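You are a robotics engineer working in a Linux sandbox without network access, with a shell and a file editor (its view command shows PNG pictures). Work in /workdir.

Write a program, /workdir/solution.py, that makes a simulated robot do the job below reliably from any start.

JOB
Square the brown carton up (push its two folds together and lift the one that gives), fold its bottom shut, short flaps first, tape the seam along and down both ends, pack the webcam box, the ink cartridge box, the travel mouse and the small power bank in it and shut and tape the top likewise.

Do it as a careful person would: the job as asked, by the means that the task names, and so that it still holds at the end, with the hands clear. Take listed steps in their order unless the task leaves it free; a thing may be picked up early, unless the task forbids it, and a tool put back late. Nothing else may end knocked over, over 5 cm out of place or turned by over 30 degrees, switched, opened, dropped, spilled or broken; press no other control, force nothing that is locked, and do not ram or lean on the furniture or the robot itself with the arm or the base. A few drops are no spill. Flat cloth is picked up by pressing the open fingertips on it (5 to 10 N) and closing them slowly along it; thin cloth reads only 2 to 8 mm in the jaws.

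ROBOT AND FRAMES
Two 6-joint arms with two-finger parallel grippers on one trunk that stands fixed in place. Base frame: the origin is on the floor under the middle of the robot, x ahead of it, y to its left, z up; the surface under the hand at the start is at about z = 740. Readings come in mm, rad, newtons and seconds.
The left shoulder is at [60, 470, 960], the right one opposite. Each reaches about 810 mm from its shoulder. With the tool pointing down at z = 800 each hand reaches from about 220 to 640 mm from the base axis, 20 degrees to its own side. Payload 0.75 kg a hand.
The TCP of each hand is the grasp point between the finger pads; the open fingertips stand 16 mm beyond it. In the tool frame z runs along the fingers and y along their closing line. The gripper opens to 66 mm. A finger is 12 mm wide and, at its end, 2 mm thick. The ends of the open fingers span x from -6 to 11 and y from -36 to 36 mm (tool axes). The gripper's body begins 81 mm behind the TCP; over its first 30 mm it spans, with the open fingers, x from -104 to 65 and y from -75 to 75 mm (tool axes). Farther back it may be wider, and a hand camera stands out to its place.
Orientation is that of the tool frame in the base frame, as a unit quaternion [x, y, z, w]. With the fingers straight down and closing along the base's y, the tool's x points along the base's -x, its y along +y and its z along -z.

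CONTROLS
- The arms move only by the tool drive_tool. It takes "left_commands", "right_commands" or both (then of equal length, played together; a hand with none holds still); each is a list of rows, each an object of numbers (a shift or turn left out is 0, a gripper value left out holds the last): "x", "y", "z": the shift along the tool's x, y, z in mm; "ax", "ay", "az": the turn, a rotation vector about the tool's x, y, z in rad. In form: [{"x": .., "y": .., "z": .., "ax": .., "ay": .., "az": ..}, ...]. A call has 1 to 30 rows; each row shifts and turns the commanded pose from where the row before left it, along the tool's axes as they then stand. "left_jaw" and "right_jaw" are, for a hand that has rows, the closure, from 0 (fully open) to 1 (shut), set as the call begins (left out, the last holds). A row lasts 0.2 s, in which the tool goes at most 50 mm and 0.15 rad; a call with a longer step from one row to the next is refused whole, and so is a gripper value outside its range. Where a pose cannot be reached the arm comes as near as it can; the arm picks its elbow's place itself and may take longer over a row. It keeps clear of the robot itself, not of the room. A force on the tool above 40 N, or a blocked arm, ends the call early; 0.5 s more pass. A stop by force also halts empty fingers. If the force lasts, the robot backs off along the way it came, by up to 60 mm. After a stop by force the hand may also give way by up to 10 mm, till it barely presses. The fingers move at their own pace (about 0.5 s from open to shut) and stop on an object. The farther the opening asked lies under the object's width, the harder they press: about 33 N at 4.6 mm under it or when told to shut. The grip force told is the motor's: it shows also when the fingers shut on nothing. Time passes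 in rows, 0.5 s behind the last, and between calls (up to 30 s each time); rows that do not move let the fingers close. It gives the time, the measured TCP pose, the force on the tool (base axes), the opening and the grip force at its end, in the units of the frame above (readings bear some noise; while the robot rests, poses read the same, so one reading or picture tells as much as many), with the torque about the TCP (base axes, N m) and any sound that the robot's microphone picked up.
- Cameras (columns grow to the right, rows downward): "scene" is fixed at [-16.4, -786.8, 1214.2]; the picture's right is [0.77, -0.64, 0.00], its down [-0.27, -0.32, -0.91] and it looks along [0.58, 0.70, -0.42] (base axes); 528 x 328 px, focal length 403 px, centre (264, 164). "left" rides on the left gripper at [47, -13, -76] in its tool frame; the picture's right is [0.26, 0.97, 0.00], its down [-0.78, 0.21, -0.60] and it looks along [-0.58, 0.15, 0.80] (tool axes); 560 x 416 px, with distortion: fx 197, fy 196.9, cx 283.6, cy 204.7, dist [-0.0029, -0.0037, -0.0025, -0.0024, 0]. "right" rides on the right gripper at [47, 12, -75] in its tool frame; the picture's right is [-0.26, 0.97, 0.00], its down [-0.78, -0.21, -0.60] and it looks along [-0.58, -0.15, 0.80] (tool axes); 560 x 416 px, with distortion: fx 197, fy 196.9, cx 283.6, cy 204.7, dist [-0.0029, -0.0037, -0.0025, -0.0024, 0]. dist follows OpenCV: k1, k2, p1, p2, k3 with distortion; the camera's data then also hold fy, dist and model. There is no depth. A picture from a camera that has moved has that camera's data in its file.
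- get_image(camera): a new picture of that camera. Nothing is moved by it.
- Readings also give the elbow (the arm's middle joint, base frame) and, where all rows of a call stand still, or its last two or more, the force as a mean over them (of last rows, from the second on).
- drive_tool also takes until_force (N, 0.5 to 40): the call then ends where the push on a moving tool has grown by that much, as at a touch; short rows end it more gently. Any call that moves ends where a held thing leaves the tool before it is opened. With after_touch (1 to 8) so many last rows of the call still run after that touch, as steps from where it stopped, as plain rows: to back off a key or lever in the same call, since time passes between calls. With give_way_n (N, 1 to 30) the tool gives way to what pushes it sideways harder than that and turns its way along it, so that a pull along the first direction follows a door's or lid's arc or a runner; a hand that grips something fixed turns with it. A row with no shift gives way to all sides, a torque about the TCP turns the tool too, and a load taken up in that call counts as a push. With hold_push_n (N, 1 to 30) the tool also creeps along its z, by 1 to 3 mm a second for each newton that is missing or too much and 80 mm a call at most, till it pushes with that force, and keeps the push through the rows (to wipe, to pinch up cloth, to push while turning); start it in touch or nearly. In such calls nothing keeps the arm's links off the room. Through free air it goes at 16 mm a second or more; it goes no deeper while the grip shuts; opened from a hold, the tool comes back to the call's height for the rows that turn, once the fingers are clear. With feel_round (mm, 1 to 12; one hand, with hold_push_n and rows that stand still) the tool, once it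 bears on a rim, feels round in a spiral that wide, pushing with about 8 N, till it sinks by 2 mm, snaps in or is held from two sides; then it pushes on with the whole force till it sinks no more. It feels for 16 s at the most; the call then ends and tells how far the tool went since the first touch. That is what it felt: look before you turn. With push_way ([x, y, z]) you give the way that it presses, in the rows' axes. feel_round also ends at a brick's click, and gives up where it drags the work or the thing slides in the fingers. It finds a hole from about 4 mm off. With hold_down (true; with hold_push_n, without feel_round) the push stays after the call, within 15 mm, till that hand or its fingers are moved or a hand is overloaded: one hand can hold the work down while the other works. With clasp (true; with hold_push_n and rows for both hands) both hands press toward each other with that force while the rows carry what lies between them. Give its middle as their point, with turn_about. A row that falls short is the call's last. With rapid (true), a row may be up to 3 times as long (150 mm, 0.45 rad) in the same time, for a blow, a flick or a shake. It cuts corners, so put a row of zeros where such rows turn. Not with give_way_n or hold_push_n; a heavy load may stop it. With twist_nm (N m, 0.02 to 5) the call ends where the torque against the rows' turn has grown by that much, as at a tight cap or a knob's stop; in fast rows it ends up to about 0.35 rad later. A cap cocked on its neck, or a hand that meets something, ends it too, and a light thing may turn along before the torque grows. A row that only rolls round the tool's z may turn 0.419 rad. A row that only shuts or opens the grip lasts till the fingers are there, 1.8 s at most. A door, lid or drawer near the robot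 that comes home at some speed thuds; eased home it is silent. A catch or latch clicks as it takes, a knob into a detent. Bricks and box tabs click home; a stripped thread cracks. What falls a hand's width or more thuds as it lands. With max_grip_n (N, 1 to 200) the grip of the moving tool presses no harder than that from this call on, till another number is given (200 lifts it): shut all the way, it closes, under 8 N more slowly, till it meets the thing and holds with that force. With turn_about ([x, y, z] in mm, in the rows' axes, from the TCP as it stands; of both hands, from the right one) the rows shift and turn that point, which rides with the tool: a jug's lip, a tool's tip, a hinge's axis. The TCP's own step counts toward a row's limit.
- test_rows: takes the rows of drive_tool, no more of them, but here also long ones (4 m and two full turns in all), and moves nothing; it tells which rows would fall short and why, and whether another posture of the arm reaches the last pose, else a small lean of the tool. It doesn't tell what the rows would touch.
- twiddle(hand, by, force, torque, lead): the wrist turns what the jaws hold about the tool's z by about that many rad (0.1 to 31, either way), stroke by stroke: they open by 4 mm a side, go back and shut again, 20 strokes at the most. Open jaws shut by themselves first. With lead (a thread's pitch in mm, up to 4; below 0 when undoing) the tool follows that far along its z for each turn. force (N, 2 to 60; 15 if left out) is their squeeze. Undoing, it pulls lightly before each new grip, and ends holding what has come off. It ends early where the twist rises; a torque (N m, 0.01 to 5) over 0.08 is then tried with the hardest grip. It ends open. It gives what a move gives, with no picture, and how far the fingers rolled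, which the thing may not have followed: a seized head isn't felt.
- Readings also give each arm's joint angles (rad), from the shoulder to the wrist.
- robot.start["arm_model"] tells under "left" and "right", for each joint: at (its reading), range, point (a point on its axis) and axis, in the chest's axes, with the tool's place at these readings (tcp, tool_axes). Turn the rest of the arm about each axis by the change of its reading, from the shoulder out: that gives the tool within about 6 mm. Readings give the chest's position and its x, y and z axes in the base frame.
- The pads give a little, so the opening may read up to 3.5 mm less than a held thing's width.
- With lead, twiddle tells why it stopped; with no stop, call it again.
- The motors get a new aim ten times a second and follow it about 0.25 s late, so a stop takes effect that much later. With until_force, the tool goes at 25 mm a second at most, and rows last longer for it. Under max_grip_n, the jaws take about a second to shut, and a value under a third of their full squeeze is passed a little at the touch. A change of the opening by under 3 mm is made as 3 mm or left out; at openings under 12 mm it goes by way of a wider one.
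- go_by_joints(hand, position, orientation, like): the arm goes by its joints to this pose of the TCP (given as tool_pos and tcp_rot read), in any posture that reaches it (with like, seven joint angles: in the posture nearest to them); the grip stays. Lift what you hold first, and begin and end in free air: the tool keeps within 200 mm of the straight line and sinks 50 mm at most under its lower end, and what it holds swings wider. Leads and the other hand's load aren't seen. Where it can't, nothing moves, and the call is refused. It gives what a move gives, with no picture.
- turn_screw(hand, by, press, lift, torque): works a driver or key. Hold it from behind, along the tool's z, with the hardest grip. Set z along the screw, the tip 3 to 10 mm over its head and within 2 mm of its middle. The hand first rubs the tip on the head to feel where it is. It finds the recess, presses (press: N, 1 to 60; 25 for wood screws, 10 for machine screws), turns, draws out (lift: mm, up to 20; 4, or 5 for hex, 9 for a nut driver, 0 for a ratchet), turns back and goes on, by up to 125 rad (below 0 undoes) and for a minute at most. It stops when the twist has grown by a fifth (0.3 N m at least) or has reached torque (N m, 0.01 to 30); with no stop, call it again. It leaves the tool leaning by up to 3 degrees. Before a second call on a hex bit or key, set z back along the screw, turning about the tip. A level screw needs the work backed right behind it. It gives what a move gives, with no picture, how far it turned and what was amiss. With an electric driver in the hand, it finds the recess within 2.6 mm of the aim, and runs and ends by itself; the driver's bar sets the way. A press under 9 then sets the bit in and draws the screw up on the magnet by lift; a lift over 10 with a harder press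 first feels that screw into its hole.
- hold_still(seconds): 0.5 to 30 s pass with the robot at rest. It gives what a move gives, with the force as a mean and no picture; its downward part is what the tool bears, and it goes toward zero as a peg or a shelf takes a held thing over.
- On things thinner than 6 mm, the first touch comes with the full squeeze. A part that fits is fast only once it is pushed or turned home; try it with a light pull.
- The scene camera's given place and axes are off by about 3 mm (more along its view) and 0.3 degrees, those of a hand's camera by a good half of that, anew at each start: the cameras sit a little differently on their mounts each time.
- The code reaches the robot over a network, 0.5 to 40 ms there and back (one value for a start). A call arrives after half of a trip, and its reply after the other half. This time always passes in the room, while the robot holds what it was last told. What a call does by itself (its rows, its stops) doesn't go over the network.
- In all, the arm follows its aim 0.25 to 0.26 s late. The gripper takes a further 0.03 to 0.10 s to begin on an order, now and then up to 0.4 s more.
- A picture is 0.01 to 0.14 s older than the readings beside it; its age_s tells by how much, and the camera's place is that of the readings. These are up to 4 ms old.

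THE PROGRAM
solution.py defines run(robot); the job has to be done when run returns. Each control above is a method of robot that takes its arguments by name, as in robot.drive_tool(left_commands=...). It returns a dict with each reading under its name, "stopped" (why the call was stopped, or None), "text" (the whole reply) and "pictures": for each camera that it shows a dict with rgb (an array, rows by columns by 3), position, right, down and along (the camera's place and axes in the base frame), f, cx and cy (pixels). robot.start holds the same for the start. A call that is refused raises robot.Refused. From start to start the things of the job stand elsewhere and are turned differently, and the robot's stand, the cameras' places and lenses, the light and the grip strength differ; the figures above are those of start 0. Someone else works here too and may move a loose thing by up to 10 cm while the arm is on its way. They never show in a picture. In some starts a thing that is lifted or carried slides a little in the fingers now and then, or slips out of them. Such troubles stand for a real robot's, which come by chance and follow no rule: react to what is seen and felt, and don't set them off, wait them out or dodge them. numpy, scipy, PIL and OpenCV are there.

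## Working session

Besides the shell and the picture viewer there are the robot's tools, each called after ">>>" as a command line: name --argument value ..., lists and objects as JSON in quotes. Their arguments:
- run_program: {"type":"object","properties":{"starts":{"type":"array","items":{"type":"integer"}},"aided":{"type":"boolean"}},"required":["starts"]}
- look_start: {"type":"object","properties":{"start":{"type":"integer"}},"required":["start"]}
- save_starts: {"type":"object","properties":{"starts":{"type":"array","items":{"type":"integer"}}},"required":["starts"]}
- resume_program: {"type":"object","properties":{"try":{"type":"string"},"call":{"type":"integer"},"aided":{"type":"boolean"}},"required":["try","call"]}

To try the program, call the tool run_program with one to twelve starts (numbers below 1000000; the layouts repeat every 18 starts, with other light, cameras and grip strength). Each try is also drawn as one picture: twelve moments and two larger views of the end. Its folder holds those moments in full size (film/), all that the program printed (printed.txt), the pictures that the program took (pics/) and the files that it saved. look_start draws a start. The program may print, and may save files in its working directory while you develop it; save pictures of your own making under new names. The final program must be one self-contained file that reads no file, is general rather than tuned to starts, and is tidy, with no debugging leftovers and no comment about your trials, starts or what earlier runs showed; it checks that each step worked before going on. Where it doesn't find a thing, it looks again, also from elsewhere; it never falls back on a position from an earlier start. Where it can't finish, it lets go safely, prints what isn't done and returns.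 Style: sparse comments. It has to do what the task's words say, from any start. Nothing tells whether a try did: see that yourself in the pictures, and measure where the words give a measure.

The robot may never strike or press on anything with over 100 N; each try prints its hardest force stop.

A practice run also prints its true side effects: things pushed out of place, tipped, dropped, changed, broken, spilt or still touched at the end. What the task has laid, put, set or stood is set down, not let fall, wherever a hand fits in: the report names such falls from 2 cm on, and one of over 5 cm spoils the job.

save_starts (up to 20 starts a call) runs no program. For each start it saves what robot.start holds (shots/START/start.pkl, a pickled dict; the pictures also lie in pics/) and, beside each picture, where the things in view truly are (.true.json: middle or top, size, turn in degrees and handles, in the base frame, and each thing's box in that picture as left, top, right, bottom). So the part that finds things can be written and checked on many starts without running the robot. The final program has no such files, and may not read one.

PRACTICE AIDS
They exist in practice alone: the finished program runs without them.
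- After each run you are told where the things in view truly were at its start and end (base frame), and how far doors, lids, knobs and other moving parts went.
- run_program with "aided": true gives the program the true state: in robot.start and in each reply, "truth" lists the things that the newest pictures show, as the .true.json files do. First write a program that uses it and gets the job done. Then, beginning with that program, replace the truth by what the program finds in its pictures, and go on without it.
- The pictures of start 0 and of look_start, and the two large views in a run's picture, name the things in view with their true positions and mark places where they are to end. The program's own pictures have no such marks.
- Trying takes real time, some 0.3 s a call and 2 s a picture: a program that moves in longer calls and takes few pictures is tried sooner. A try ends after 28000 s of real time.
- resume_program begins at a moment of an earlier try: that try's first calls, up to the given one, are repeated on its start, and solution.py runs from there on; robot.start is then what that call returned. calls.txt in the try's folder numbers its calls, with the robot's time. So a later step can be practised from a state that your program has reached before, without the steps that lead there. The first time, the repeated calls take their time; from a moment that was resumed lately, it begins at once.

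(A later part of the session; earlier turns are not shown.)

View /workdir/v/a.png

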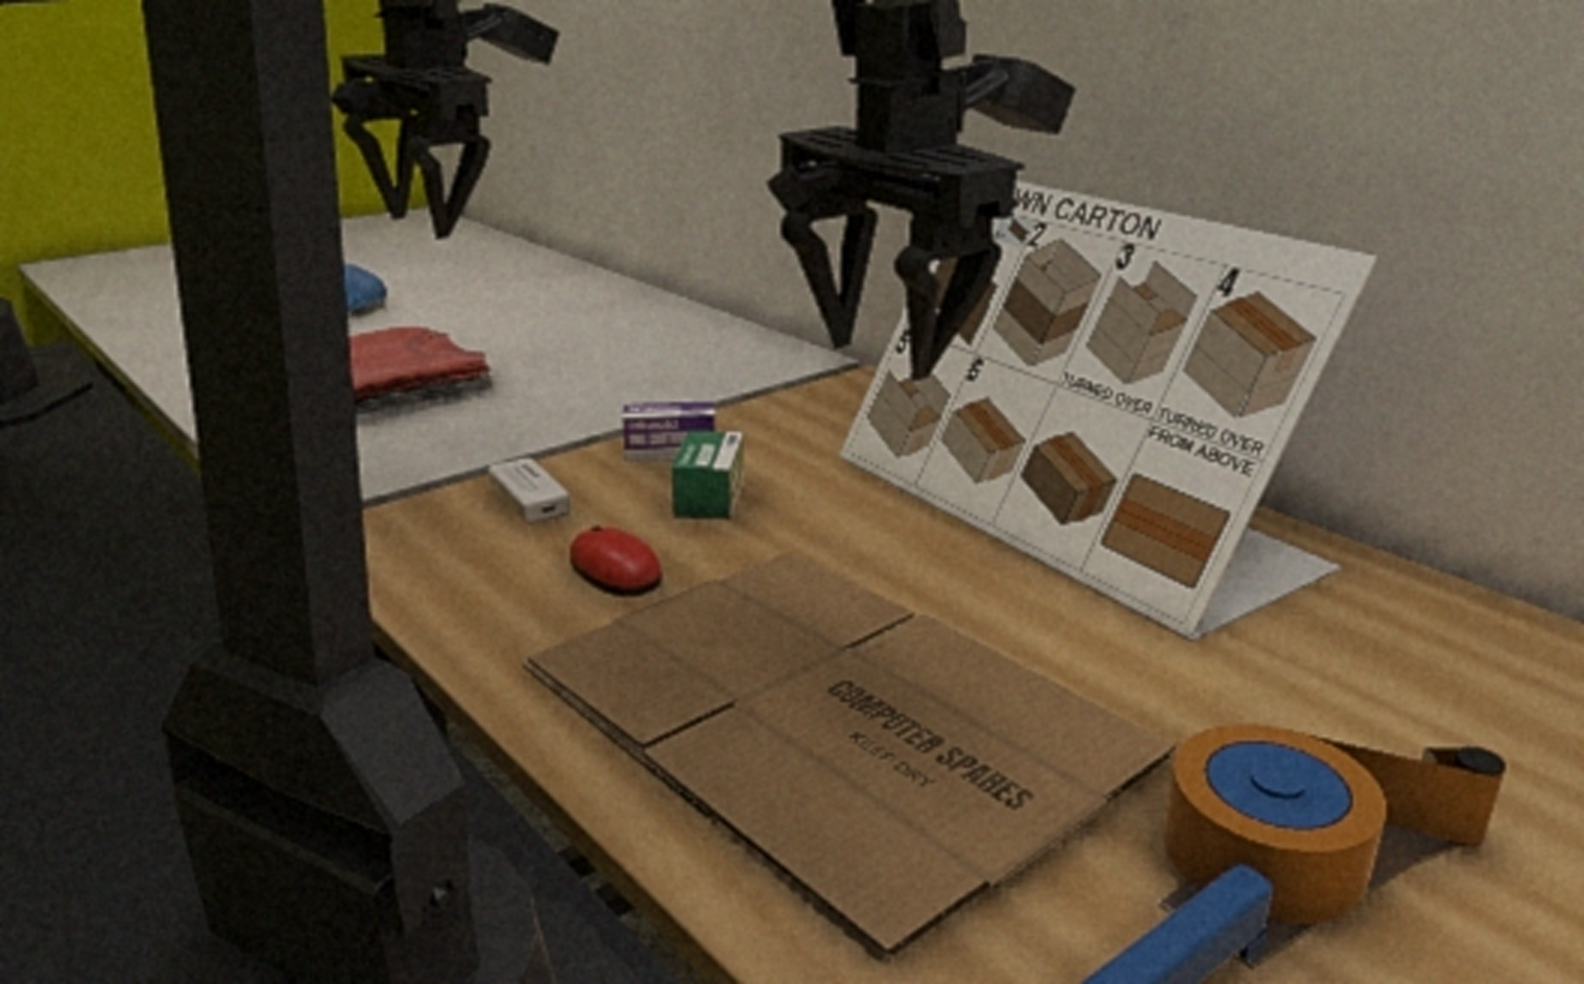

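View /workdir/v/scenes0.png

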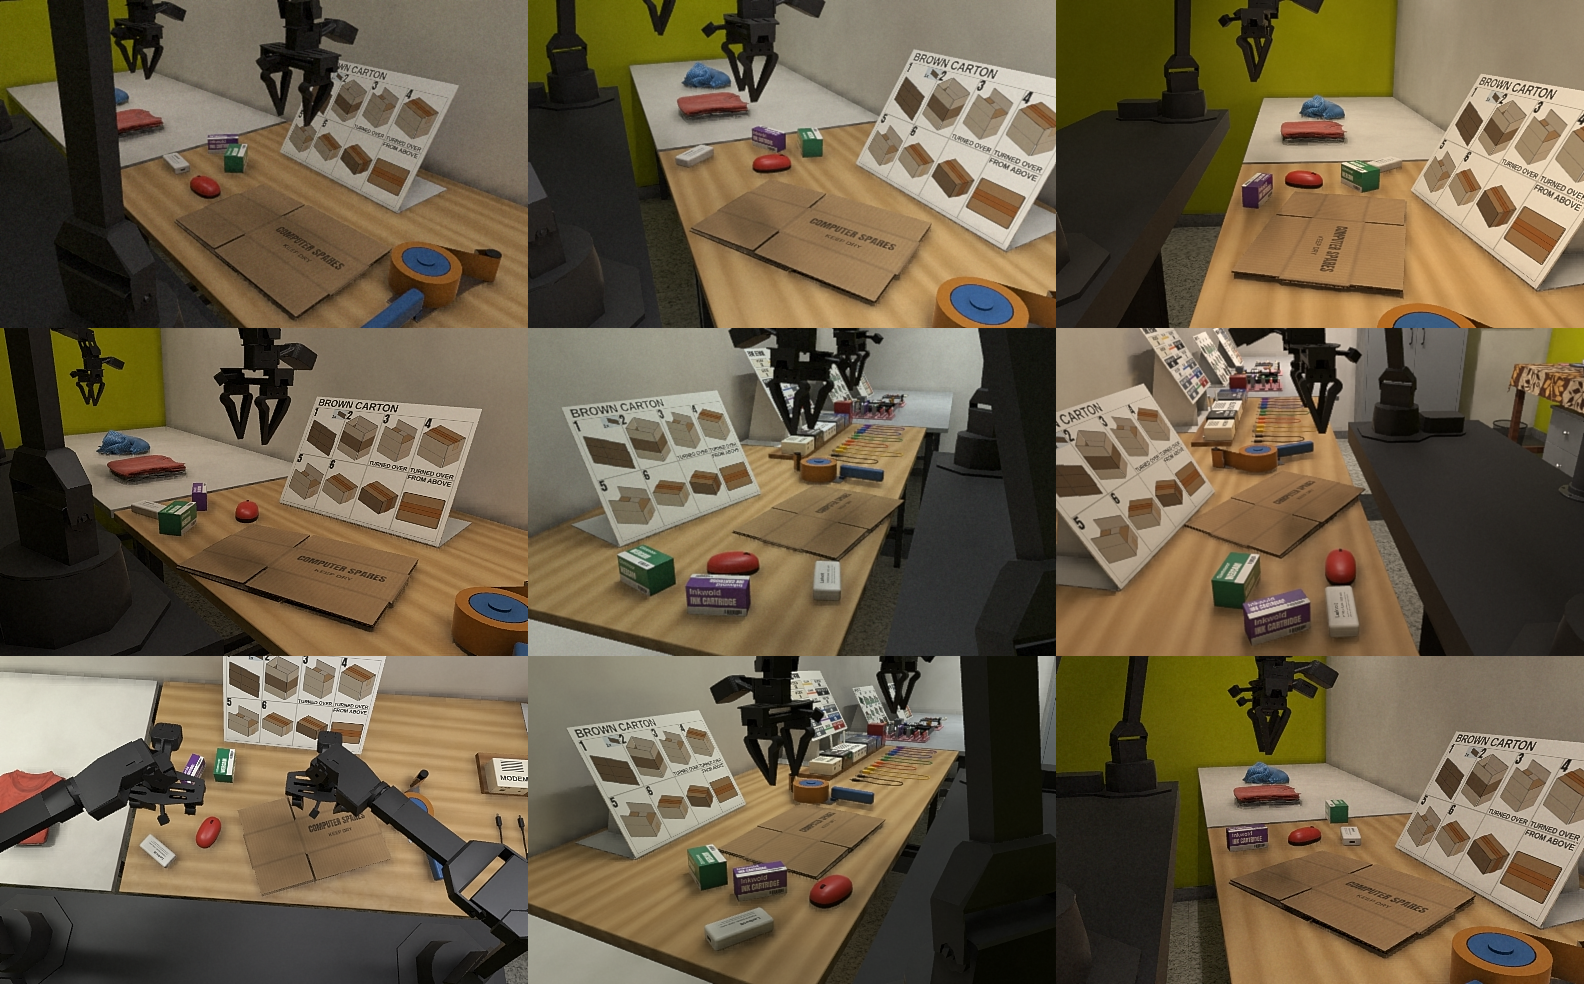

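View /workdir/v/scenes1.png

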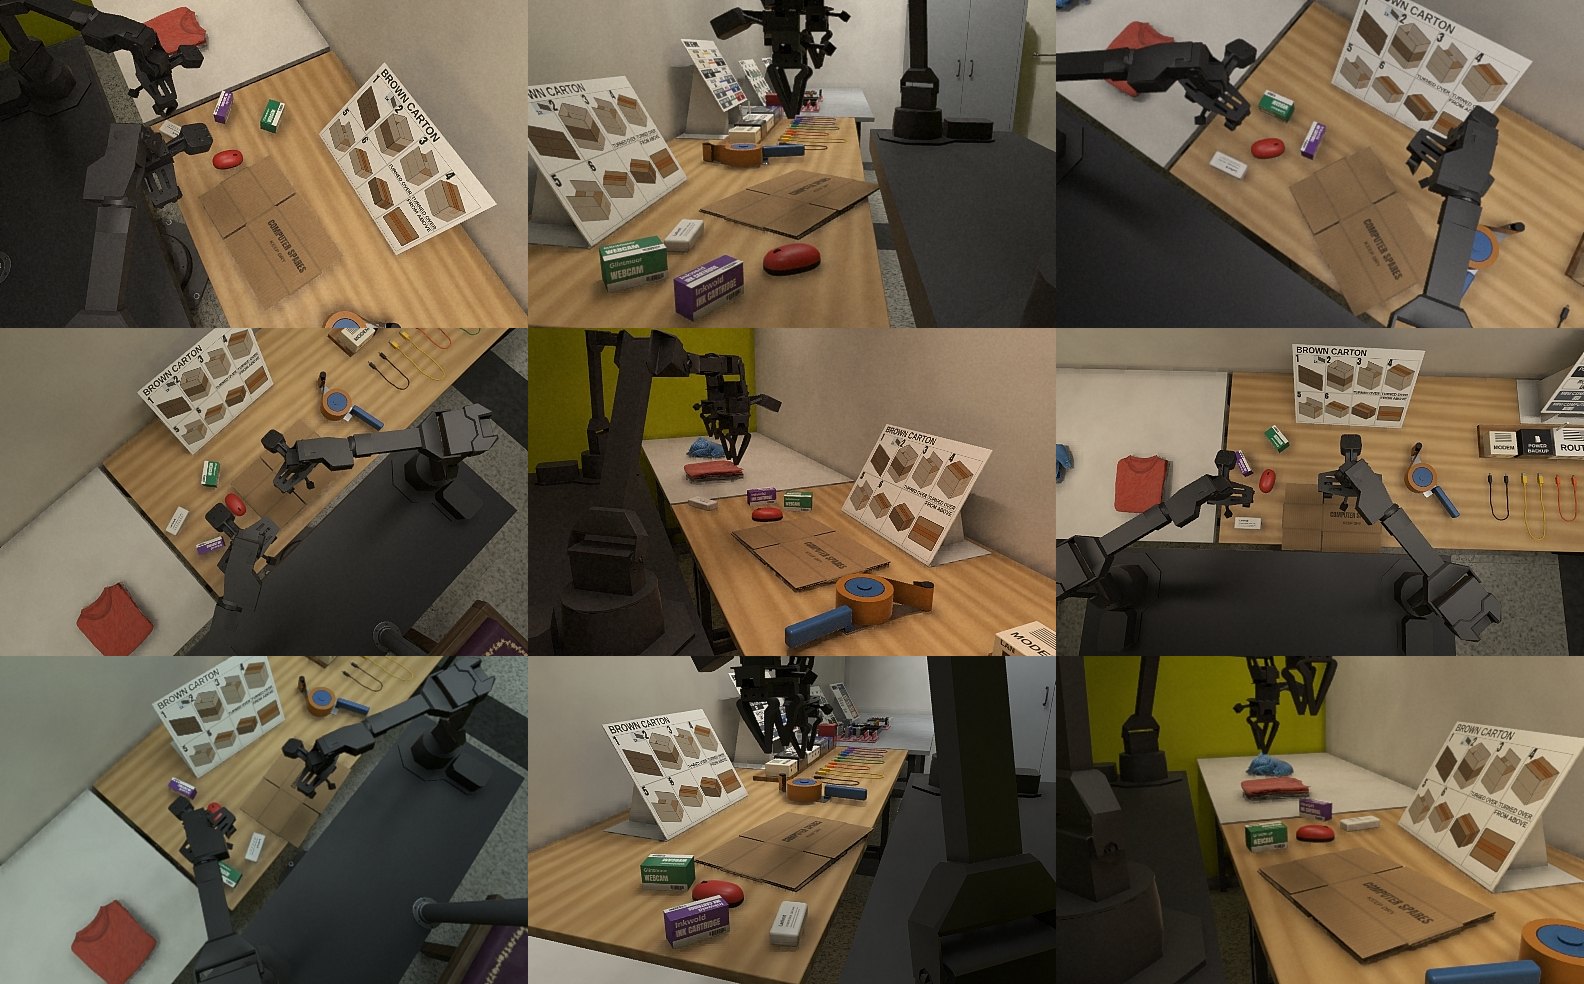

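```bash
cd /workdir; python3 -c "
import json,pickle
for i in range(18):
    T={}
    for c in ('scene','left','right'):
        for t in json.load(open(f'shots/{i}/pics/000_{c}.true.json'))['things']: T[t['name']]=t
    d=pickle.load(open(f'shots/{i}/start.pkl','rb'))
    print('---',i,d['left_tool_pos'],d['right_tool_pos'],d['pictures']['scene']['position'],d['pictures']['scene']['f'],d['pictures']['left']['f'],d['pictures']['left']['rgb'].shape,d['pictures']['scene']['rgb'].shape)
    for n,t in T.items():
        if 'flap' in n or 'wall' in n: continue
        print('   ',n,{k:v for k,v in t.items() if k not in('name','box','foot_top_z','tilt')})
"
python3 -c "
import cv2,numpy as np
a=cv2.imread('shots/3/pics/000_scene.png')[60:225,275:490]
b=cv2.imread('shots/4/pics/000_scene.png')[55:220,25:240]
cv2.imwrite('v/a.png',cv2.resize(np.vstack([a,b]),None,fx=5,fy=5,interpolation=cv2.INTER_CUBIC))
"
```

```text
--- 0 [345.8, 68.8, 1030.6] [426.7, -338.9, 1016.7] [ -16.4 -786.8 1214.2] 402.8 197.0 (416, 560, 3) (328, 528, 3)
    brown carton {'centre': [432.0, -212.0, 742.0], 'size': [220.0, 101.0, 4.0], 'yaw': -89.0}
    webcam box {'centre': [571.0, 35.0, 765.0], 'size': [85.0, 52.0, 50.0], 'yaw': 45.0}
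    brown carton inside {'top': [387.0, -213.0, 818.0], 'size': [208.0, 138.0], 'yaw': -89.0}
    ink cartridge box {'centre': [605.0, 148.0, 764.0], 'size': [90.0, 36.0, 48.0], 'yaw': -34.0}
    travel mouse {'centre': [428.0, -31.0, 756.0], 'size': [55.0, 94.0, 33.0], 'yaw': 2.0}
    small power bank {'centre': [442.0, 138.0, 751.0], 'size': [98.0, 44.0, 23.0], 'yaw': -98.0}
--- 1 [278.0, 79.9, 1068.8] [355.9, -283.4, 1019.4] [ 167.  -925.4 1182.3] 450.6 197.0 (416, 560, 3) (328, 528, 3)
    brown carton {'centre': [420.0, -216.0, 742.0], 'size': [220.0, 101.0, 4.0], 'yaw': -55.0}
    webcam box {'centre': [617.0, 78.0, 765.0], 'size': [85.0, 52.0, 50.0], 'yaw': 76.0}
    brown carton inside {'top': [384.0, -241.0, 818.0], 'size': [208.0, 138.0], 'yaw': -55.0}
    ink cartridge box {'centre': [528.0, 145.0, 764.0], 'size': [90.0, 36.0, 48.0], 'yaw': 119.0}
    travel mouse {'centre': [489.0, 10.0, 756.0], 'size': [55.0, 94.0, 33.0], 'yaw': -97.0}
    small power bank {'centre': [328.0, 130.0, 751.0], 'size': [98.0, 44.0, 23.0], 'yaw': 38.0}
--- 2 [321.9, 147.4, 1047.6] [325.4, -136.8, 1029.8] [ 377.5 -934.5 1105.8] 450.6 197.0 (416, 560, 3) (328, 528, 3)
    webcam box {'centre': [545.0, 74.0, 765.0], 'size': [85.0, 52.0, 50.0], 'yaw': -62.0}
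    brown carton inside {'top': [436.0, -98.0, 818.0], 'size': [208.0, 138.0], 'yaw': -105.0}
    ink cartridge box {'centre': [310.0, -6.0, 764.0], 'size': [90.0, 36.0, 48.0], 'yaw': -108.0}
    travel mouse {'centre': [412.0, 89.0, 756.0], 'size': [55.0, 94.0, 33.0], 'yaw': -114.0}
    small power bank {'centre': [632.0, 205.0, 751.0], 'size': [98.0, 44.0, 23.0], 'yaw': 37.0}
--- 3 [403.9, 580.1, 968.5] [385.9, -358.0, 993.2] [ -24.7 -944.4 1108.6] 450.6 197.0 (416, 560, 3) (328, 528, 3)
    webcam box {'centre': [380.0, -76.0, 765.0], 'size': [85.0, 52.0, 50.0], 'yaw': 39.0}
    brown carton inside {'top': [402.0, -325.0, 818.0], 'size': [208.0, 138.0], 'yaw': -68.0}
    ink cartridge box {'centre': [496.0, 39.0, 764.0], 'size': [90.0, 36.0, 48.0], 'yaw': 60.0}
    travel mouse {'centre': [546.0, -101.0, 756.0], 'size': [55.0, 94.0, 33.0], 'yaw': -38.0}
    small power bank {'centre': [367.0, 50.0, 751.0], 'size': [98.0, 44.0, 23.0], 'yaw': -72.0}
    folded red t-shirt {'centre': [520.0, 420.0, 771.0], 'size': [189.0, 229.0, 21.0], 'yaw': -89.0}
    folded cream t-shirt {'centre': [523.0, 424.0, 750.0], 'size': [189.0, 229.0, 21.0], 'yaw': -91.0}
--- 4 [342.1, 88.2, 1020.2] [339.4, -243.8, 1050.7] [ 138.7  705.3 1129. ] 450.6 197.0 (416, 560, 3) (328, 528, 3)
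    brown carton {'centre': [410.0, -169.0, 742.0], 'size': [220.0, 101.0, 4.0], 'yaw': -103.0}
    webcam box {'centre': [596.0, 144.0, 765.0], 'size': [85.0, 52.0, 50.0], 'yaw': 161.0}
    brown carton inside {'top': [367.0, -159.0, 818.0], 'size': [208.0, 138.0], 'yaw': -103.0}
    ink cartridge box {'centre': [443.0, 174.0, 764.0], 'size': [90.0, 36.0, 48.0], 'yaw': 15.0}
    travel mouse {'centre': [478.0, 58.0, 756.0], 'size': [55.0, 94.0, 33.0], 'yaw': 117.0}
    small power bank {'centre': [306.0, 55.0, 751.0], 'size': [98.0, 44.0, 23.0], 'yaw': -76.0}
    blue tape gun {'centre': [457.0, -543.0, 769.0], 'size': [307.0, 125.0, 58.0], 'yaw': -10.0, 'handles': [[362.0, -544.0, 769.0]]}
--- 5 [323.7, 142.0, 1033.7] [332.9, -115.4, 1013.1] [ 373.1  770.1 1190. ] 450.6 197.0 (416, 560, 3) (328, 528, 3)
    brown carton {'centre': [429.0, -121.0, 742.0], 'size': [220.0, 101.0, 4.0], 'yaw': -125.0}
    webcam box {'centre': [457.0, 139.0, 765.0], 'size': [85.0, 52.0, 50.0], 'yaw': -104.0}
    brown carton inside {'top': [392.0, -95.0, 818.0], 'size': [208.0, 138.0], 'yaw': -125.0}
    ink cartridge box {'centre': [392.0, 235.0, 764.0], 'size': [90.0, 36.0, 48.0], 'yaw': -160.0}
    travel mouse {'centre': [282.0, 93.0, 756.0], 'size': [55.0, 94.0, 33.0], 'yaw': 174.0}
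    small power bank {'centre': [296.0, 213.0, 751.0], 'size': [98.0, 44.0, 23.0], 'yaw': -91.0}
    leaflet {'centre': [695.0, -103.0, 873.0], 'size': [420.0, 193.0, 265.0], 'yaw': -104.0}
--- 6 [326.1, 137.0, 1040.6] [379.5, -171.7, 968.1] [  61.6  -68.8 1692.7] 359.8 197.0 (416, 560, 3) (328, 528, 3)
    brown carton {'centre': [367.0, -114.0, 742.0], 'size': [220.0, 101.0, 4.0], 'yaw': -70.0}
    webcam box {'centre': [579.0, 77.0, 765.0], 'size': [85.0, 52.0, 50.0], 'yaw': -1.0}
    brown carton inside {'top': [325.0, -129.0, 818.0], 'size': [208.0, 138.0], 'yaw': -70.0}
    ink cartridge box {'centre': [552.0, 168.0, 764.0], 'size': [90.0, 36.0, 48.0], 'yaw': -17.0}
    travel mouse {'centre': [376.0, 103.0, 756.0], 'size': [55.0, 94.0, 33.0], 'yaw': -111.0}
    small power bank {'centre': [312.0, 232.0, 751.0], 'size': [98.0, 44.0, 23.0], 'yaw': 55.0}
    blue tape gun {'centre': [429.0, -468.0, 769.0], 'size': [307.0, 125.0, 58.0], 'yaw': 11.0, 'handles': [[341.0, -504.0, 769.0]]}
    leaflet {'centre': [763.0, -121.0, 873.0], 'size': [420.0, 193.0, 265.0], 'yaw': -92.0}
--- 7 [374.5, 183.8, 975.5] [271.9, -97.7, 1057.8] [  83.9  740.2 1123. ] 421.0 197.0 (416, 560, 3) (328, 528, 3)
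    brown carton {'centre': [470.0, -44.0, 742.0], 'size': [220.0, 101.0, 4.0], 'yaw': -96.0}
    webcam box {'centre': [548.0, 160.0, 765.0], 'size': [85.0, 52.0, 50.0], 'yaw': -37.0}
    brown carton inside {'top': [425.0, -39.0, 818.0], 'size': [208.0, 138.0], 'yaw': -96.0}
    ink cartridge box {'centre': [430.0, 163.0, 764.0], 'size': [90.0, 36.0, 48.0], 'yaw': -134.0}
    travel mouse {'centre': [310.0, 121.0, 756.0], 'size': [55.0, 94.0, 33.0], 'yaw': -16.0}
    small power bank {'centre': [394.0, 287.0, 751.0], 'size': [98.0, 44.0, 23.0], 'yaw': 59.0}
--- 8 [381.3, 169.2, 986.2] [341.5, -84.0, 1001.9] [ 218.5 -846.7 1071.6] 450.6 197.0 (416, 560, 3) (328, 528, 3)
    brown carton {'centre': [434.0, -68.0, 742.0], 'size': [220.0, 101.0, 4.0], 'yaw': -61.0}
    webcam box {'centre': [614.0, 366.0, 765.0], 'size': [85.0, 52.0, 50.0], 'yaw': -97.0}
    brown carton inside {'top': [395.0, -90.0, 818.0], 'size': [208.0, 138.0], 'yaw': -61.0}
    ink cartridge box {'centre': [332.0, 173.0, 764.0], 'size': [90.0, 36.0, 48.0], 'yaw': 7.0}
    travel mouse {'centre': [474.0, 183.0, 756.0], 'size': [55.0, 94.0, 33.0], 'yaw': -59.0}
    small power bank {'centre': [583.0, 162.0, 751.0], 'size': [98.0, 44.0, 23.0], 'yaw': -104.0}
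--- 9 [328.1, 132.0, 1007.8] [274.4, -90.9, 1075.0] [ 343.8 -388.  1728.9] 350.9 197.0 (416, 560, 3) (328, 528, 3)
    brown carton {'centre': [445.0, -114.0, 742.0], 'size': [220.0, 101.0, 4.0], 'yaw': -84.0}
    webcam box {'centre': [624.0, 112.0, 765.0], 'size': [85.0, 52.0, 50.0], 'yaw': 43.0}
    brown carton inside {'top': [401.0, -119.0, 818.0], 'size': [208.0, 138.0], 'yaw': -84.0}
    ink cartridge box {'centre': [500.0, 212.0, 764.0], 'size': [90.0, 36.0, 48.0], 'yaw': -132.0}
    travel mouse {'centre': [437.0, 47.0, 756.0], 'size': [55.0, 94.0, 33.0], 'yaw': -103.0}
    small power bank {'centre': [329.0, 204.0, 751.0], 'size': [98.0, 44.0, 23.0], 'yaw': 124.0}
--- 10 [334.4, 114.7, 990.2] [317.0, -156.3, 1050.6] [ 267.2  769.8 1071.2] 450.6 197.0 (416, 560, 3) (328, 528, 3)
    brown carton {'centre': [395.0, -124.0, 742.0], 'size': [220.0, 101.0, 4.0], 'yaw': -119.0}
    webcam box {'centre': [564.0, 194.0, 765.0], 'size': [85.0, 52.0, 50.0], 'yaw': -143.0}
    brown carton inside {'top': [356.0, -102.0, 818.0], 'size': [208.0, 138.0], 'yaw': -119.0}
    ink cartridge box {'centre': [433.0, 246.0, 764.0], 'size': [90.0, 36.0, 48.0], 'yaw': -122.0}
    travel mouse {'centre': [336.0, 130.0, 756.0], 'size': [55.0, 94.0, 33.0], 'yaw': -59.0}
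    small power bank {'centre': [535.0, 56.0, 751.0], 'size': [98.0, 44.0, 23.0], 'yaw': -89.0}
--- 11 [346.6, 65.7, 1008.0] [467.7, -358.6, 1015.0] [ 177.9 -295.5 1709.2] 373.2 197.0 (416, 560, 3) (328, 528, 3)
    brown carton {'centre': [408.0, -230.0, 742.0], 'size': [220.0, 101.0, 4.0], 'yaw': -118.0}
    webcam box {'centre': [513.0, 82.0, 765.0], 'size': [85.0, 52.0, 50.0], 'yaw': 99.0}
    brown carton inside {'top': [369.0, -209.0, 818.0], 'size': [208.0, 138.0], 'yaw': -118.0}
    ink cartridge box {'centre': [487.0, -62.0, 764.0], 'size': [90.0, 36.0, 48.0], 'yaw': -168.0}
    travel mouse {'centre': [402.0, 33.0, 756.0], 'size': [55.0, 94.0, 33.0], 'yaw': -136.0}
    small power bank {'centre': [303.0, 89.0, 751.0], 'size': [98.0, 44.0, 23.0], 'yaw': 99.0}
    blue tape gun {'centre': [439.0, -557.0, 769.0], 'size': [307.0, 125.0, 58.0], 'yaw': -4.0, 'handles': [[344.0, -568.0, 769.0]]}
    leaflet {'centre': [776.0, -202.0, 873.0], 'size': [420.0, 193.0, 265.0], 'yaw': -89.0}
--- 12 [269.9, 106.4, 1066.7] [333.6, -113.6, 986.5] [ 264.5   76.1 1784.8] 286.8 197.0 (416, 560, 3) (328, 528, 3)
    brown carton {'centre': [378.0, -85.0, 742.0], 'size': [220.0, 101.0, 4.0], 'yaw': -90.0}
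    webcam box {'centre': [570.0, 50.0, 765.0], 'size': [85.0, 52.0, 50.0], 'yaw': 130.0}
    brown carton inside {'top': [333.0, -85.0, 818.0], 'size': [208.0, 138.0], 'yaw': -90.0}
    ink cartridge box {'centre': [380.0, 220.0, 764.0], 'size': [90.0, 36.0, 48.0], 'yaw': 66.0}
    travel mouse {'centre': [430.0, 61.0, 756.0], 'size': [55.0, 94.0, 33.0], 'yaw': 87.0}
    small power bank {'centre': [529.0, 251.0, 751.0], 'size': [98.0, 44.0, 23.0], 'yaw': -70.0}
    blue tape gun {'centre': [412.0, -486.0, 769.0], 'size': [307.0, 125.0, 58.0], 'yaw': 10.0, 'handles': [[323.0, -519.0, 769.0]]}
--- 13 [388.3, 291.4, 982.0] [342.4, -80.2, 990.6] [   77.6 -1073.1  1222.8] 450.6 197.0 (416, 560, 3) (328, 528, 3)
    brown carton {'centre': [501.0, -37.0, 742.0], 'size': [220.0, 101.0, 4.0], 'yaw': -84.0}
    webcam box {'centre': [617.0, 174.0, 765.0], 'size': [85.0, 52.0, 50.0], 'yaw': -30.0}
    brown carton inside {'top': [457.0, -42.0, 818.0], 'size': [208.0, 138.0], 'yaw': -84.0}
    ink cartridge box {'centre': [528.0, 272.0, 764.0], 'size': [90.0, 36.0, 48.0], 'yaw': 177.0}
    travel mouse {'centre': [496.0, 129.0, 756.0], 'size': [55.0, 94.0, 33.0], 'yaw': 72.0}
    small power bank {'centre': [341.0, 312.0, 751.0], 'size': [98.0, 44.0, 23.0], 'yaw': 120.0}
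--- 14 [337.7, 102.2, 972.2] [350.7, -227.4, 1064.6] [ 224.9 -158.6 1811.4] 280.0 197.0 (416, 560, 3) (328, 528, 3)
    brown carton {'centre': [303.0, -128.0, 742.0], 'size': [220.0, 101.0, 4.0], 'yaw': -91.0}
    webcam box {'centre': [599.0, 17.0, 765.0], 'size': [85.0, 52.0, 50.0], 'yaw': 41.0}
    brown carton inside {'top': [259.0, -127.0, 818.0], 'size': [208.0, 138.0], 'yaw': -91.0}
    ink cartridge box {'centre': [499.0, 142.0, 764.0], 'size': [90.0, 36.0, 48.0], 'yaw': 29.0}
    travel mouse {'centre': [437.0, 48.0, 756.0], 'size': [55.0, 94.0, 33.0], 'yaw': -103.0}
    small power bank {'centre': [273.0, 110.0, 751.0], 'size': [98.0, 44.0, 23.0], 'yaw': -91.0}
    blue tape gun {'centre': [432.0, -560.0, 769.0], 'size': [307.0, 125.0, 58.0], 'yaw': 34.0, 'handles': [[365.0, -627.0, 769.0]]}
--- 15 [371.7, 255.0, 977.2] [281.3, -61.2, 944.9] [ 166.2  314.  1739.7] 293.9 197.0 (416, 560, 3) (328, 528, 3)
    brown carton {'centre': [346.0, -28.0, 742.0], 'size': [220.0, 101.0, 4.0], 'yaw': -85.0}
    webcam box {'centre': [334.0, 293.0, 765.0], 'size': [85.0, 52.0, 50.0], 'yaw': -170.0}
    brown carton inside {'top': [301.0, -32.0, 818.0], 'size': [208.0, 138.0], 'yaw': -85.0}
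    ink cartridge box {'centre': [662.0, 168.0, 764.0], 'size': [90.0, 36.0, 48.0], 'yaw': 14.0}
    travel mouse {'centre': [507.0, 159.0, 756.0], 'size': [55.0, 94.0, 33.0], 'yaw': -113.0}
    small power bank {'centre': [324.0, 163.0, 751.0], 'size': [98.0, 44.0, 23.0], 'yaw': 112.0}
    leaflet {'centre': [710.0, -127.0, 873.0], 'size': [420.0, 193.0, 265.0], 'yaw': -102.0}
--- 16 [331.9, 121.2, 1033.7] [375.4, -181.2, 968.7] [ 107.2  728.8 1132.2] 450.6 197.0 (416, 560, 3) (328, 528, 3)
    brown carton {'centre': [424.0, -103.0, 742.0], 'size': [220.0, 101.0, 4.0], 'yaw': -104.0}
    webcam box {'centre': [565.0, 74.0, 765.0], 'size': [85.0, 52.0, 50.0], 'yaw': 14.0}
    brown carton inside {'top': [381.0, -92.0, 818.0], 'size': [208.0, 138.0], 'yaw': -104.0}
    ink cartridge box {'centre': [429.0, 208.0, 764.0], 'size': [90.0, 36.0, 48.0], 'yaw': 50.0}
    travel mouse {'centre': [450.0, 101.0, 756.0], 'size': [55.0, 94.0, 33.0], 'yaw': -88.0}
    small power bank {'centre': [301.0, 150.0, 751.0], 'size': [98.0, 44.0, 23.0], 'yaw': -82.0}
    leaflet {'centre': [773.0, -326.0, 873.0], 'size': [420.0, 193.0, 265.0], 'yaw': -93.0}
--- 17 [338.2, 102.1, 968.7] [346.9, -232.9, 1066.6] [ 155.  -901.2 1087.3] 450.6 197.0 (416, 560, 3) (328, 528, 3)
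    brown carton {'centre': [430.0, -156.0, 742.0], 'size': [220.0, 101.0, 4.0], 'yaw': -78.0}
    webcam box {'centre': [330.0, 61.0, 765.0], 'size': [85.0, 52.0, 50.0], 'yaw': -174.0}
    brown carton inside {'top': [386.0, -165.0, 818.0], 'size': [208.0, 138.0], 'yaw': -78.0}
    ink cartridge box {'centre': [507.0, 255.0, 764.0], 'size': [90.0, 36.0, 48.0], 'yaw': 125.0}
    travel mouse {'centre': [452.0, 78.0, 756.0], 'size': [55.0, 94.0, 33.0], 'yaw': -115.0}
    small power bank {'centre': [588.0, 127.0, 751.0], 'size': [98.0, 44.0, 23.0], 'yaw': 7.0}
```

View /workdir/v/a.png

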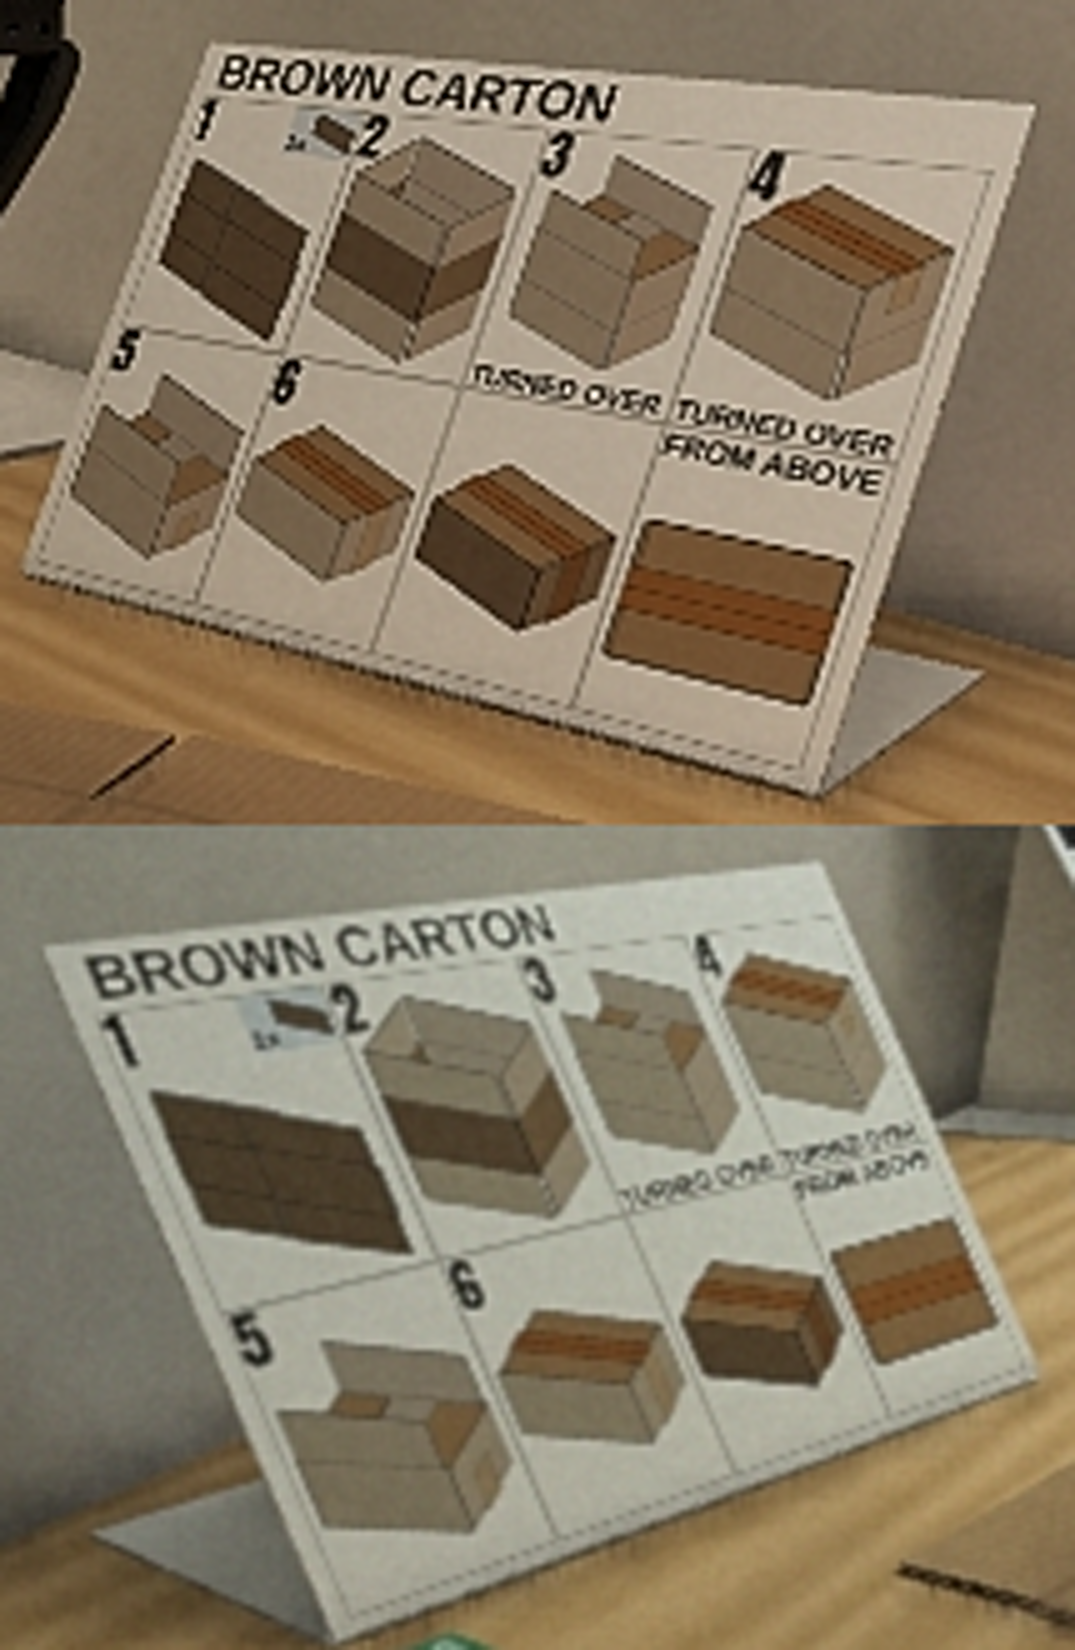

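```bash
mkdir -p /workdir/dev && cd /workdir && cat > dev/lib0.py <<'EOF'
import numpy as np, cv2, time, json, pickle
from scipy.spatial.transform import Rotation as Rot
np.set_printoptions(precision=1, suppress=True, linewidth=200)
def unit(v):
    v=np.asarray(v,float); return v/np.linalg.norm(v)
def rv(v): return Rot.from_rotvec(np.asarray(v,float)).as_matrix()
def logr(R): return Rot.from_matrix(R).as_rotvec()
def Rz(d): return rv([0,0,np.radians(d)])
def Ry(d): return rv([0,np.radians(d),0])
def Rx(d): return rv([np.radians(d),0,0])
DOWN=np.diag([-1.,1,-1])
def frame(z,y):
    z=unit(z); y=np.asarray(y,float); y=unit(y-z*(y@z)); return np.c_[np.cross(y,z),y,z]
class Bot:
    def __init__(s,robot):
        s.r=robot; s.last=robot.start
        s.cmd={h:s.pose(h) for h in('left','right')}
    def pose(s,h):
        return np.array(s.last[h+'_tool_pos'],float),Rot.from_quat(s.last[h+'_tcp_rot']).as_matrix()
    def rows(s,h,p,R,n):
        p0,R0=s.cmd[h]; w=logr(R0.T@R); out=[]
        for i in range(n):
            Ri=R0@rv(w*i/n); d=Ri.T@(p-p0)/n
            out.append(dict(zip(('x','y','z','ax','ay','az'),map(float,[*d,*(w/n)]))))
        return out
    def move(s,left=None,right=None,step=35,turn=0.13,rest=0,**kw):
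        T={h:(np.array(t[0],float),t[1]) for h,t in(('left',left),('right',right)) if t is not None}
        n=1
        for h,(p,R) in T.items():
            n=max(n,int(np.ceil(np.linalg.norm(p-s.cmd[h][0])/step)),int(np.ceil(np.linalg.norm(logr(s.cmd[h][1].T@R))/turn)))
        rows={h:s.rows(h,*T[h],n)+[{}]*rest for h in T}
        for i in range(0,n+rest,30):
            s.last=s.r.drive_tool(**{h+'_commands':rows[h][i:i+30] for h in T},**kw)
            if s.last['stopped']: break
        s.cmd.update(T)
        for h in T:
            p,R=s.pose(h)
            print(h,'t',s.last['clock'],'cmd',T[h][0],'err',p-T[h][0],np.degrees(logr(R@T[h][1].T)),'F',s.last[h+'_force'],'op',s.last[h+'_opening'],s.last['stopped'])
        return s.last
    def pic(s,c):
        s.last=s.r.get_image(camera=c); return s.last['pictures'][c]
EOF
cat > dev/e1.py <<'EOF'
def run(robot):
    b=Bot(robot)
    print(robot.start.keys())
    r=b.move(right=([400,-520,950],DOWN)); print(r['text']); print(r.keys()); print(r.get('truth'))
    b.pic('right'); print(b.last['text']); print(b.last.keys())
    b.move(right=([480,-520,860],DOWN@Ry(25)));b.pic('right')
    b.move(right=([580,-520,830],DOWN@Ry(25)));b.pic('right')
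    b.move(right=([380,-540,830],DOWN@Ry(25)));b.pic('right')
    b.move(right=([560,-450,810],Rz(-90)@DOWN));b.pic('right')
    b.move(right=([480,-450,810],Rz(-90)@DOWN));b.pic('right')
    b.move(right=([560,-450,900],Rz(-90)@DOWN))
    b.move(right=([560,-600,900],Rz(0)@DOWN))
    b.move(right=([560,-630,830],Rz(90)@DOWN));b.pic('right')
    b.move(right=([470,-630,830],Rz(90)@DOWN));b.pic('right')
    b.pic('scene')
    print(b.last.get('truth'))
EOF
cat dev/lib0.py dev/e1.py > solution.py
```

```text
(no output)
```

>>> run_program --starts '[4]' --aided true

```text
start 4: the program ran to its end; ended at 13 s after 19 calls; force stops 1, the hardest at 40 N; side effects: none; picture: runs/002_start4/film.png
truly, at the start (base frame, mm): brown carton middle [410.0, -169.0, 742.0], turned -103.0 degrees; webcam box middle [596.0, 144.0, 765.0], turned 161.0 degrees; brown carton inside top [367.0, -159.0, 818.0], turned -103.0 degrees; ink cartridge box middle [443.0, 174.0, 764.0], turned 15.0 degrees; travel mouse middle [478.0, 58.0, 756.0], turned 117.0 degrees; small power bank middle [306.0, 55.0, 751.0], turned -76.0 degrees; brown carton back bottom flap middle [290.0, -295.0, 751.0], turned to 0.0 degrees (shut 90.0, open 0.0); brown carton back wall middle [377.0, -315.0, 751.0], turned to 178.0 degrees (shut 90.0, open 0.0); brown carton front bottom flap middle [323.0, -149.0, 742.0], turned to 0.0 degrees (shut 90.0, open 0.0); brown carton left bottom flap middle [335.0, -116.0, 748.0], turned to 0.0 degrees (shut 90.0, open 0.0); brown carton left wall middle [418.0, -134.0, 748.0], turned to 2.0 degrees (shut 90.0, open 0.0); brown carton back top flap middle [464.0, -334.0, 751.0], turned to 0.0 degrees (shut 90.0, open 0.0);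 brown carton front top flap middle [497.0, -188.0, 742.0], turned to 0.0 degrees (shut 90.0, open 0.0); brown carton left top flap middle [501.0, -153.0, 748.0], turned to 0.0 degrees (shut 90.0, open 0.0); blue tape gun middle [457.0, -543.0, 769.0], turned -10.0 degrees
truly, at the end (base frame, mm): brown carton middle [410.0, -169.0, 742.0], turned -103.0 degrees; webcam box middle [596.0, 144.0, 765.0], turned 161.0 degrees; brown carton inside top [367.0, -159.0, 818.0], turned -103.0 degrees; ink cartridge box middle [443.0, 174.0, 764.0], turned 15.0 degrees; travel mouse middle [478.0, 58.0, 756.0], turned 117.0 degrees; small power bank middle [306.0, 55.0, 751.0], turned -76.0 degrees; blue tape gun middle [423.0, -547.0, 769.0], turned -16.0 degrees; brown carton right top flap middle [452.0, -368.0, 744.0], turned to -0.0 degrees (shut 90.0, open 0.0); brown carton back top flap middle [464.0, -334.0, 751.0], turned to 0.0 degrees (shut 90.0, open 0.0); brown carton right wall middle [369.0, -349.0, 744.0], turned to 2.0 degrees (shut 90.0, open 0.0); black power lead middle [423.0, -790.0, 743.0]; brown carton back wall middle [377.0, -315.0, 751.0], turned to 178.0 degrees (shut 90.0, open 0.0); black power plug middle [517.0, -821.0, 746.0], turned -90.0 degrees; brown carton back bottom flap middle [290.0, -295.0, 751.0], turned to 0.0 degrees (shut 90.0, open 0.0); brown carton left bottom flap middle [335.0, -116.0, 748.0], turned to 0.0 degrees (shut 90.0, open 0.0); yellow network plug middle [519.0, -889.0, 746.0], turned -90.0 degrees
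truly, parts that move: brown carton back bottom flap turns from 90 (shut) to 0 (open) degrees: 0 at the start, 0 to 0 on the way, 0 at the end; brown carton back wall turns from 90 (shut) to 0 (open) degrees: 178 at the start, 178 to 178 on the way, 178 at the end; brown carton front bottom flap turns from 90 (shut) to 0 (open) degrees: 0 at the start, 0 to 0 on the way, 0 at the end; brown carton left bottom flap turns from 90 (shut) to 0 (open) degrees: 0 at the start, 0 to 0 on the way, 0 at the end; brown carton left wall turns from 90 (shut) to 0 (open) degrees: 2 at the start, 2 to 2 on the way, 2 at the end; brown carton back top flap turns from 90 (shut) to 0 (open) degrees: 0 at the start, 0 to 0 on the way, 0 at the end; brown carton front top flap turns from 90 (shut) to 0 (open) degrees: 0 at the start, 0 to 0 on the way, 0 at the end; brown carton left top flap turns from 90 (shut) to 0 (open) degrees: 0 at the start, 0 to 0 on the way, 0 at the end
: 'brown carton inside', 'top': [367.0, -159.0, 818.0], 'size': [208.0, 138.0], 'yaw': -103.0}, {'name': 'ink cartridge box', 'centre': [443.0, 174.0, 764.0], 'size': [90.0, 36.0, 48.0], 'yaw': 15.0, 'tilt': 0, 'foot_top_z': [740.0, 788.0]}, {'name': 'travel mouse', 'centre': [478.0, 58.0, 756.0], 'size': [55.0, 94.0, 33.0], 'yaw': 117.0, 'tilt': 0, 'foot_top_z': [740.0, 773.0]}, {'name': 'small power bank', 'centre': [306.0, 55.0, 751.0], 'size': [98.0, 44.0, 23.0], 'yaw': -76.0, 'tilt': 0, 'foot_top_z': [740.0, 763.0]}, {'name': 'blue tape gun', 'centre': [423.0, -547.0, 769.0], 'size': [307.0, 125.0, 58.0], 'yaw': -16.0, 'tilt': 0, 'foot_top_z': [740.0, 798.0], 'handles': [[328.0, -538.0, 769.0]]}, {'name': 'brown carton right top flap', 'centre': [452.0, -368.0, 744.0], 'handles': [[481.0, -374.0, 744.0]], 'moves':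 'turns', 'axis': [-0.22, -0.98, 0.03], 'pivot': [415.0, -359.0, 744.0], 'now': -0.0, 'shut_open': [90.0, 0.0]}, {'name': 'brown carton back top flap', 'centre': [464.0, -334.0, 751.0], 'handles': [[493.0, -341.0, 751.0]], 'moves': 'turns', 'axis': [0.22, 0.98, 0.0], 'pivot': [427.0, -326.0, 751.0], 'now': 0.0, 'shut_open': [90.0, 0.0]}, {'name': 'brown carton right wall', 'centre': [369.0, -349.0, 744.0], 'moves': 'turns', 'axis': [-0.98, 0.22, 0.0], 'pivot': [386.0, -276.0, 743.0], 'now': 2.0, 'shut_open': [90.0, 0.0]}, {'name': 'black power lead', 'centre': [423.0, -790.0, 743.0], 'corners': [[368.0, -772.0, 742.0], [370.0, -813.0, 742.0], [495.0, -821.0, 746.0], [495.0, -759.0, 746.0]], 'top_z': 746.0}, {'name': 'brown carton back wall', 'centre': [377.0, -315.0, 751.0], 'moves': 'turns', 'axis': [-0.98, 0.22, 0.0], 'pivot': [353.0, -422.0, 749.0], 'now': 178.0, 'shut_open': [90.0, 0.0]}, {'name': 'black power plug', 'centre': [517.0, -821.0, 746.0], 'size': [12.0, 12.0, 48.0], 'yaw': -90.0, 'tilt': 90, 'foot_top_z': [740.0, 752.0]}, {'name': 'brown carton back bottom flap', 'centre': [290.0, -295.0, 751.0], 'handles': [[254.0, -324.0, 751.0]], 'moves': 'turns', 'axis': [-0.22, -0.98, 0.0], 'pivot': [328.0, -304.0, 751.0], 'now': 0.0, 'shut_open': [90.0, 0.0]}, {'name': 'brown carton left bottom flap', 'centre': [335.0, -116.0, 748.0], 'handles': [[301.0, -133.0, 749.0]], 'moves': 'turns', 'axis': [-0.22, -0.98, 0.03], 'pivot': [372.0, -124.0, 748.0], 'now': 0.0, 'shut_open': [90.0, 0.0]}, {'name': 'yellow network plug', 'centre': [519.0, -889.0, 746.0], 'size': [14.0, 13.0, 51.0], 'yaw': -90.0, 'tilt': 90, 'foot_top_z': [740.0, 753.0]}]
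```

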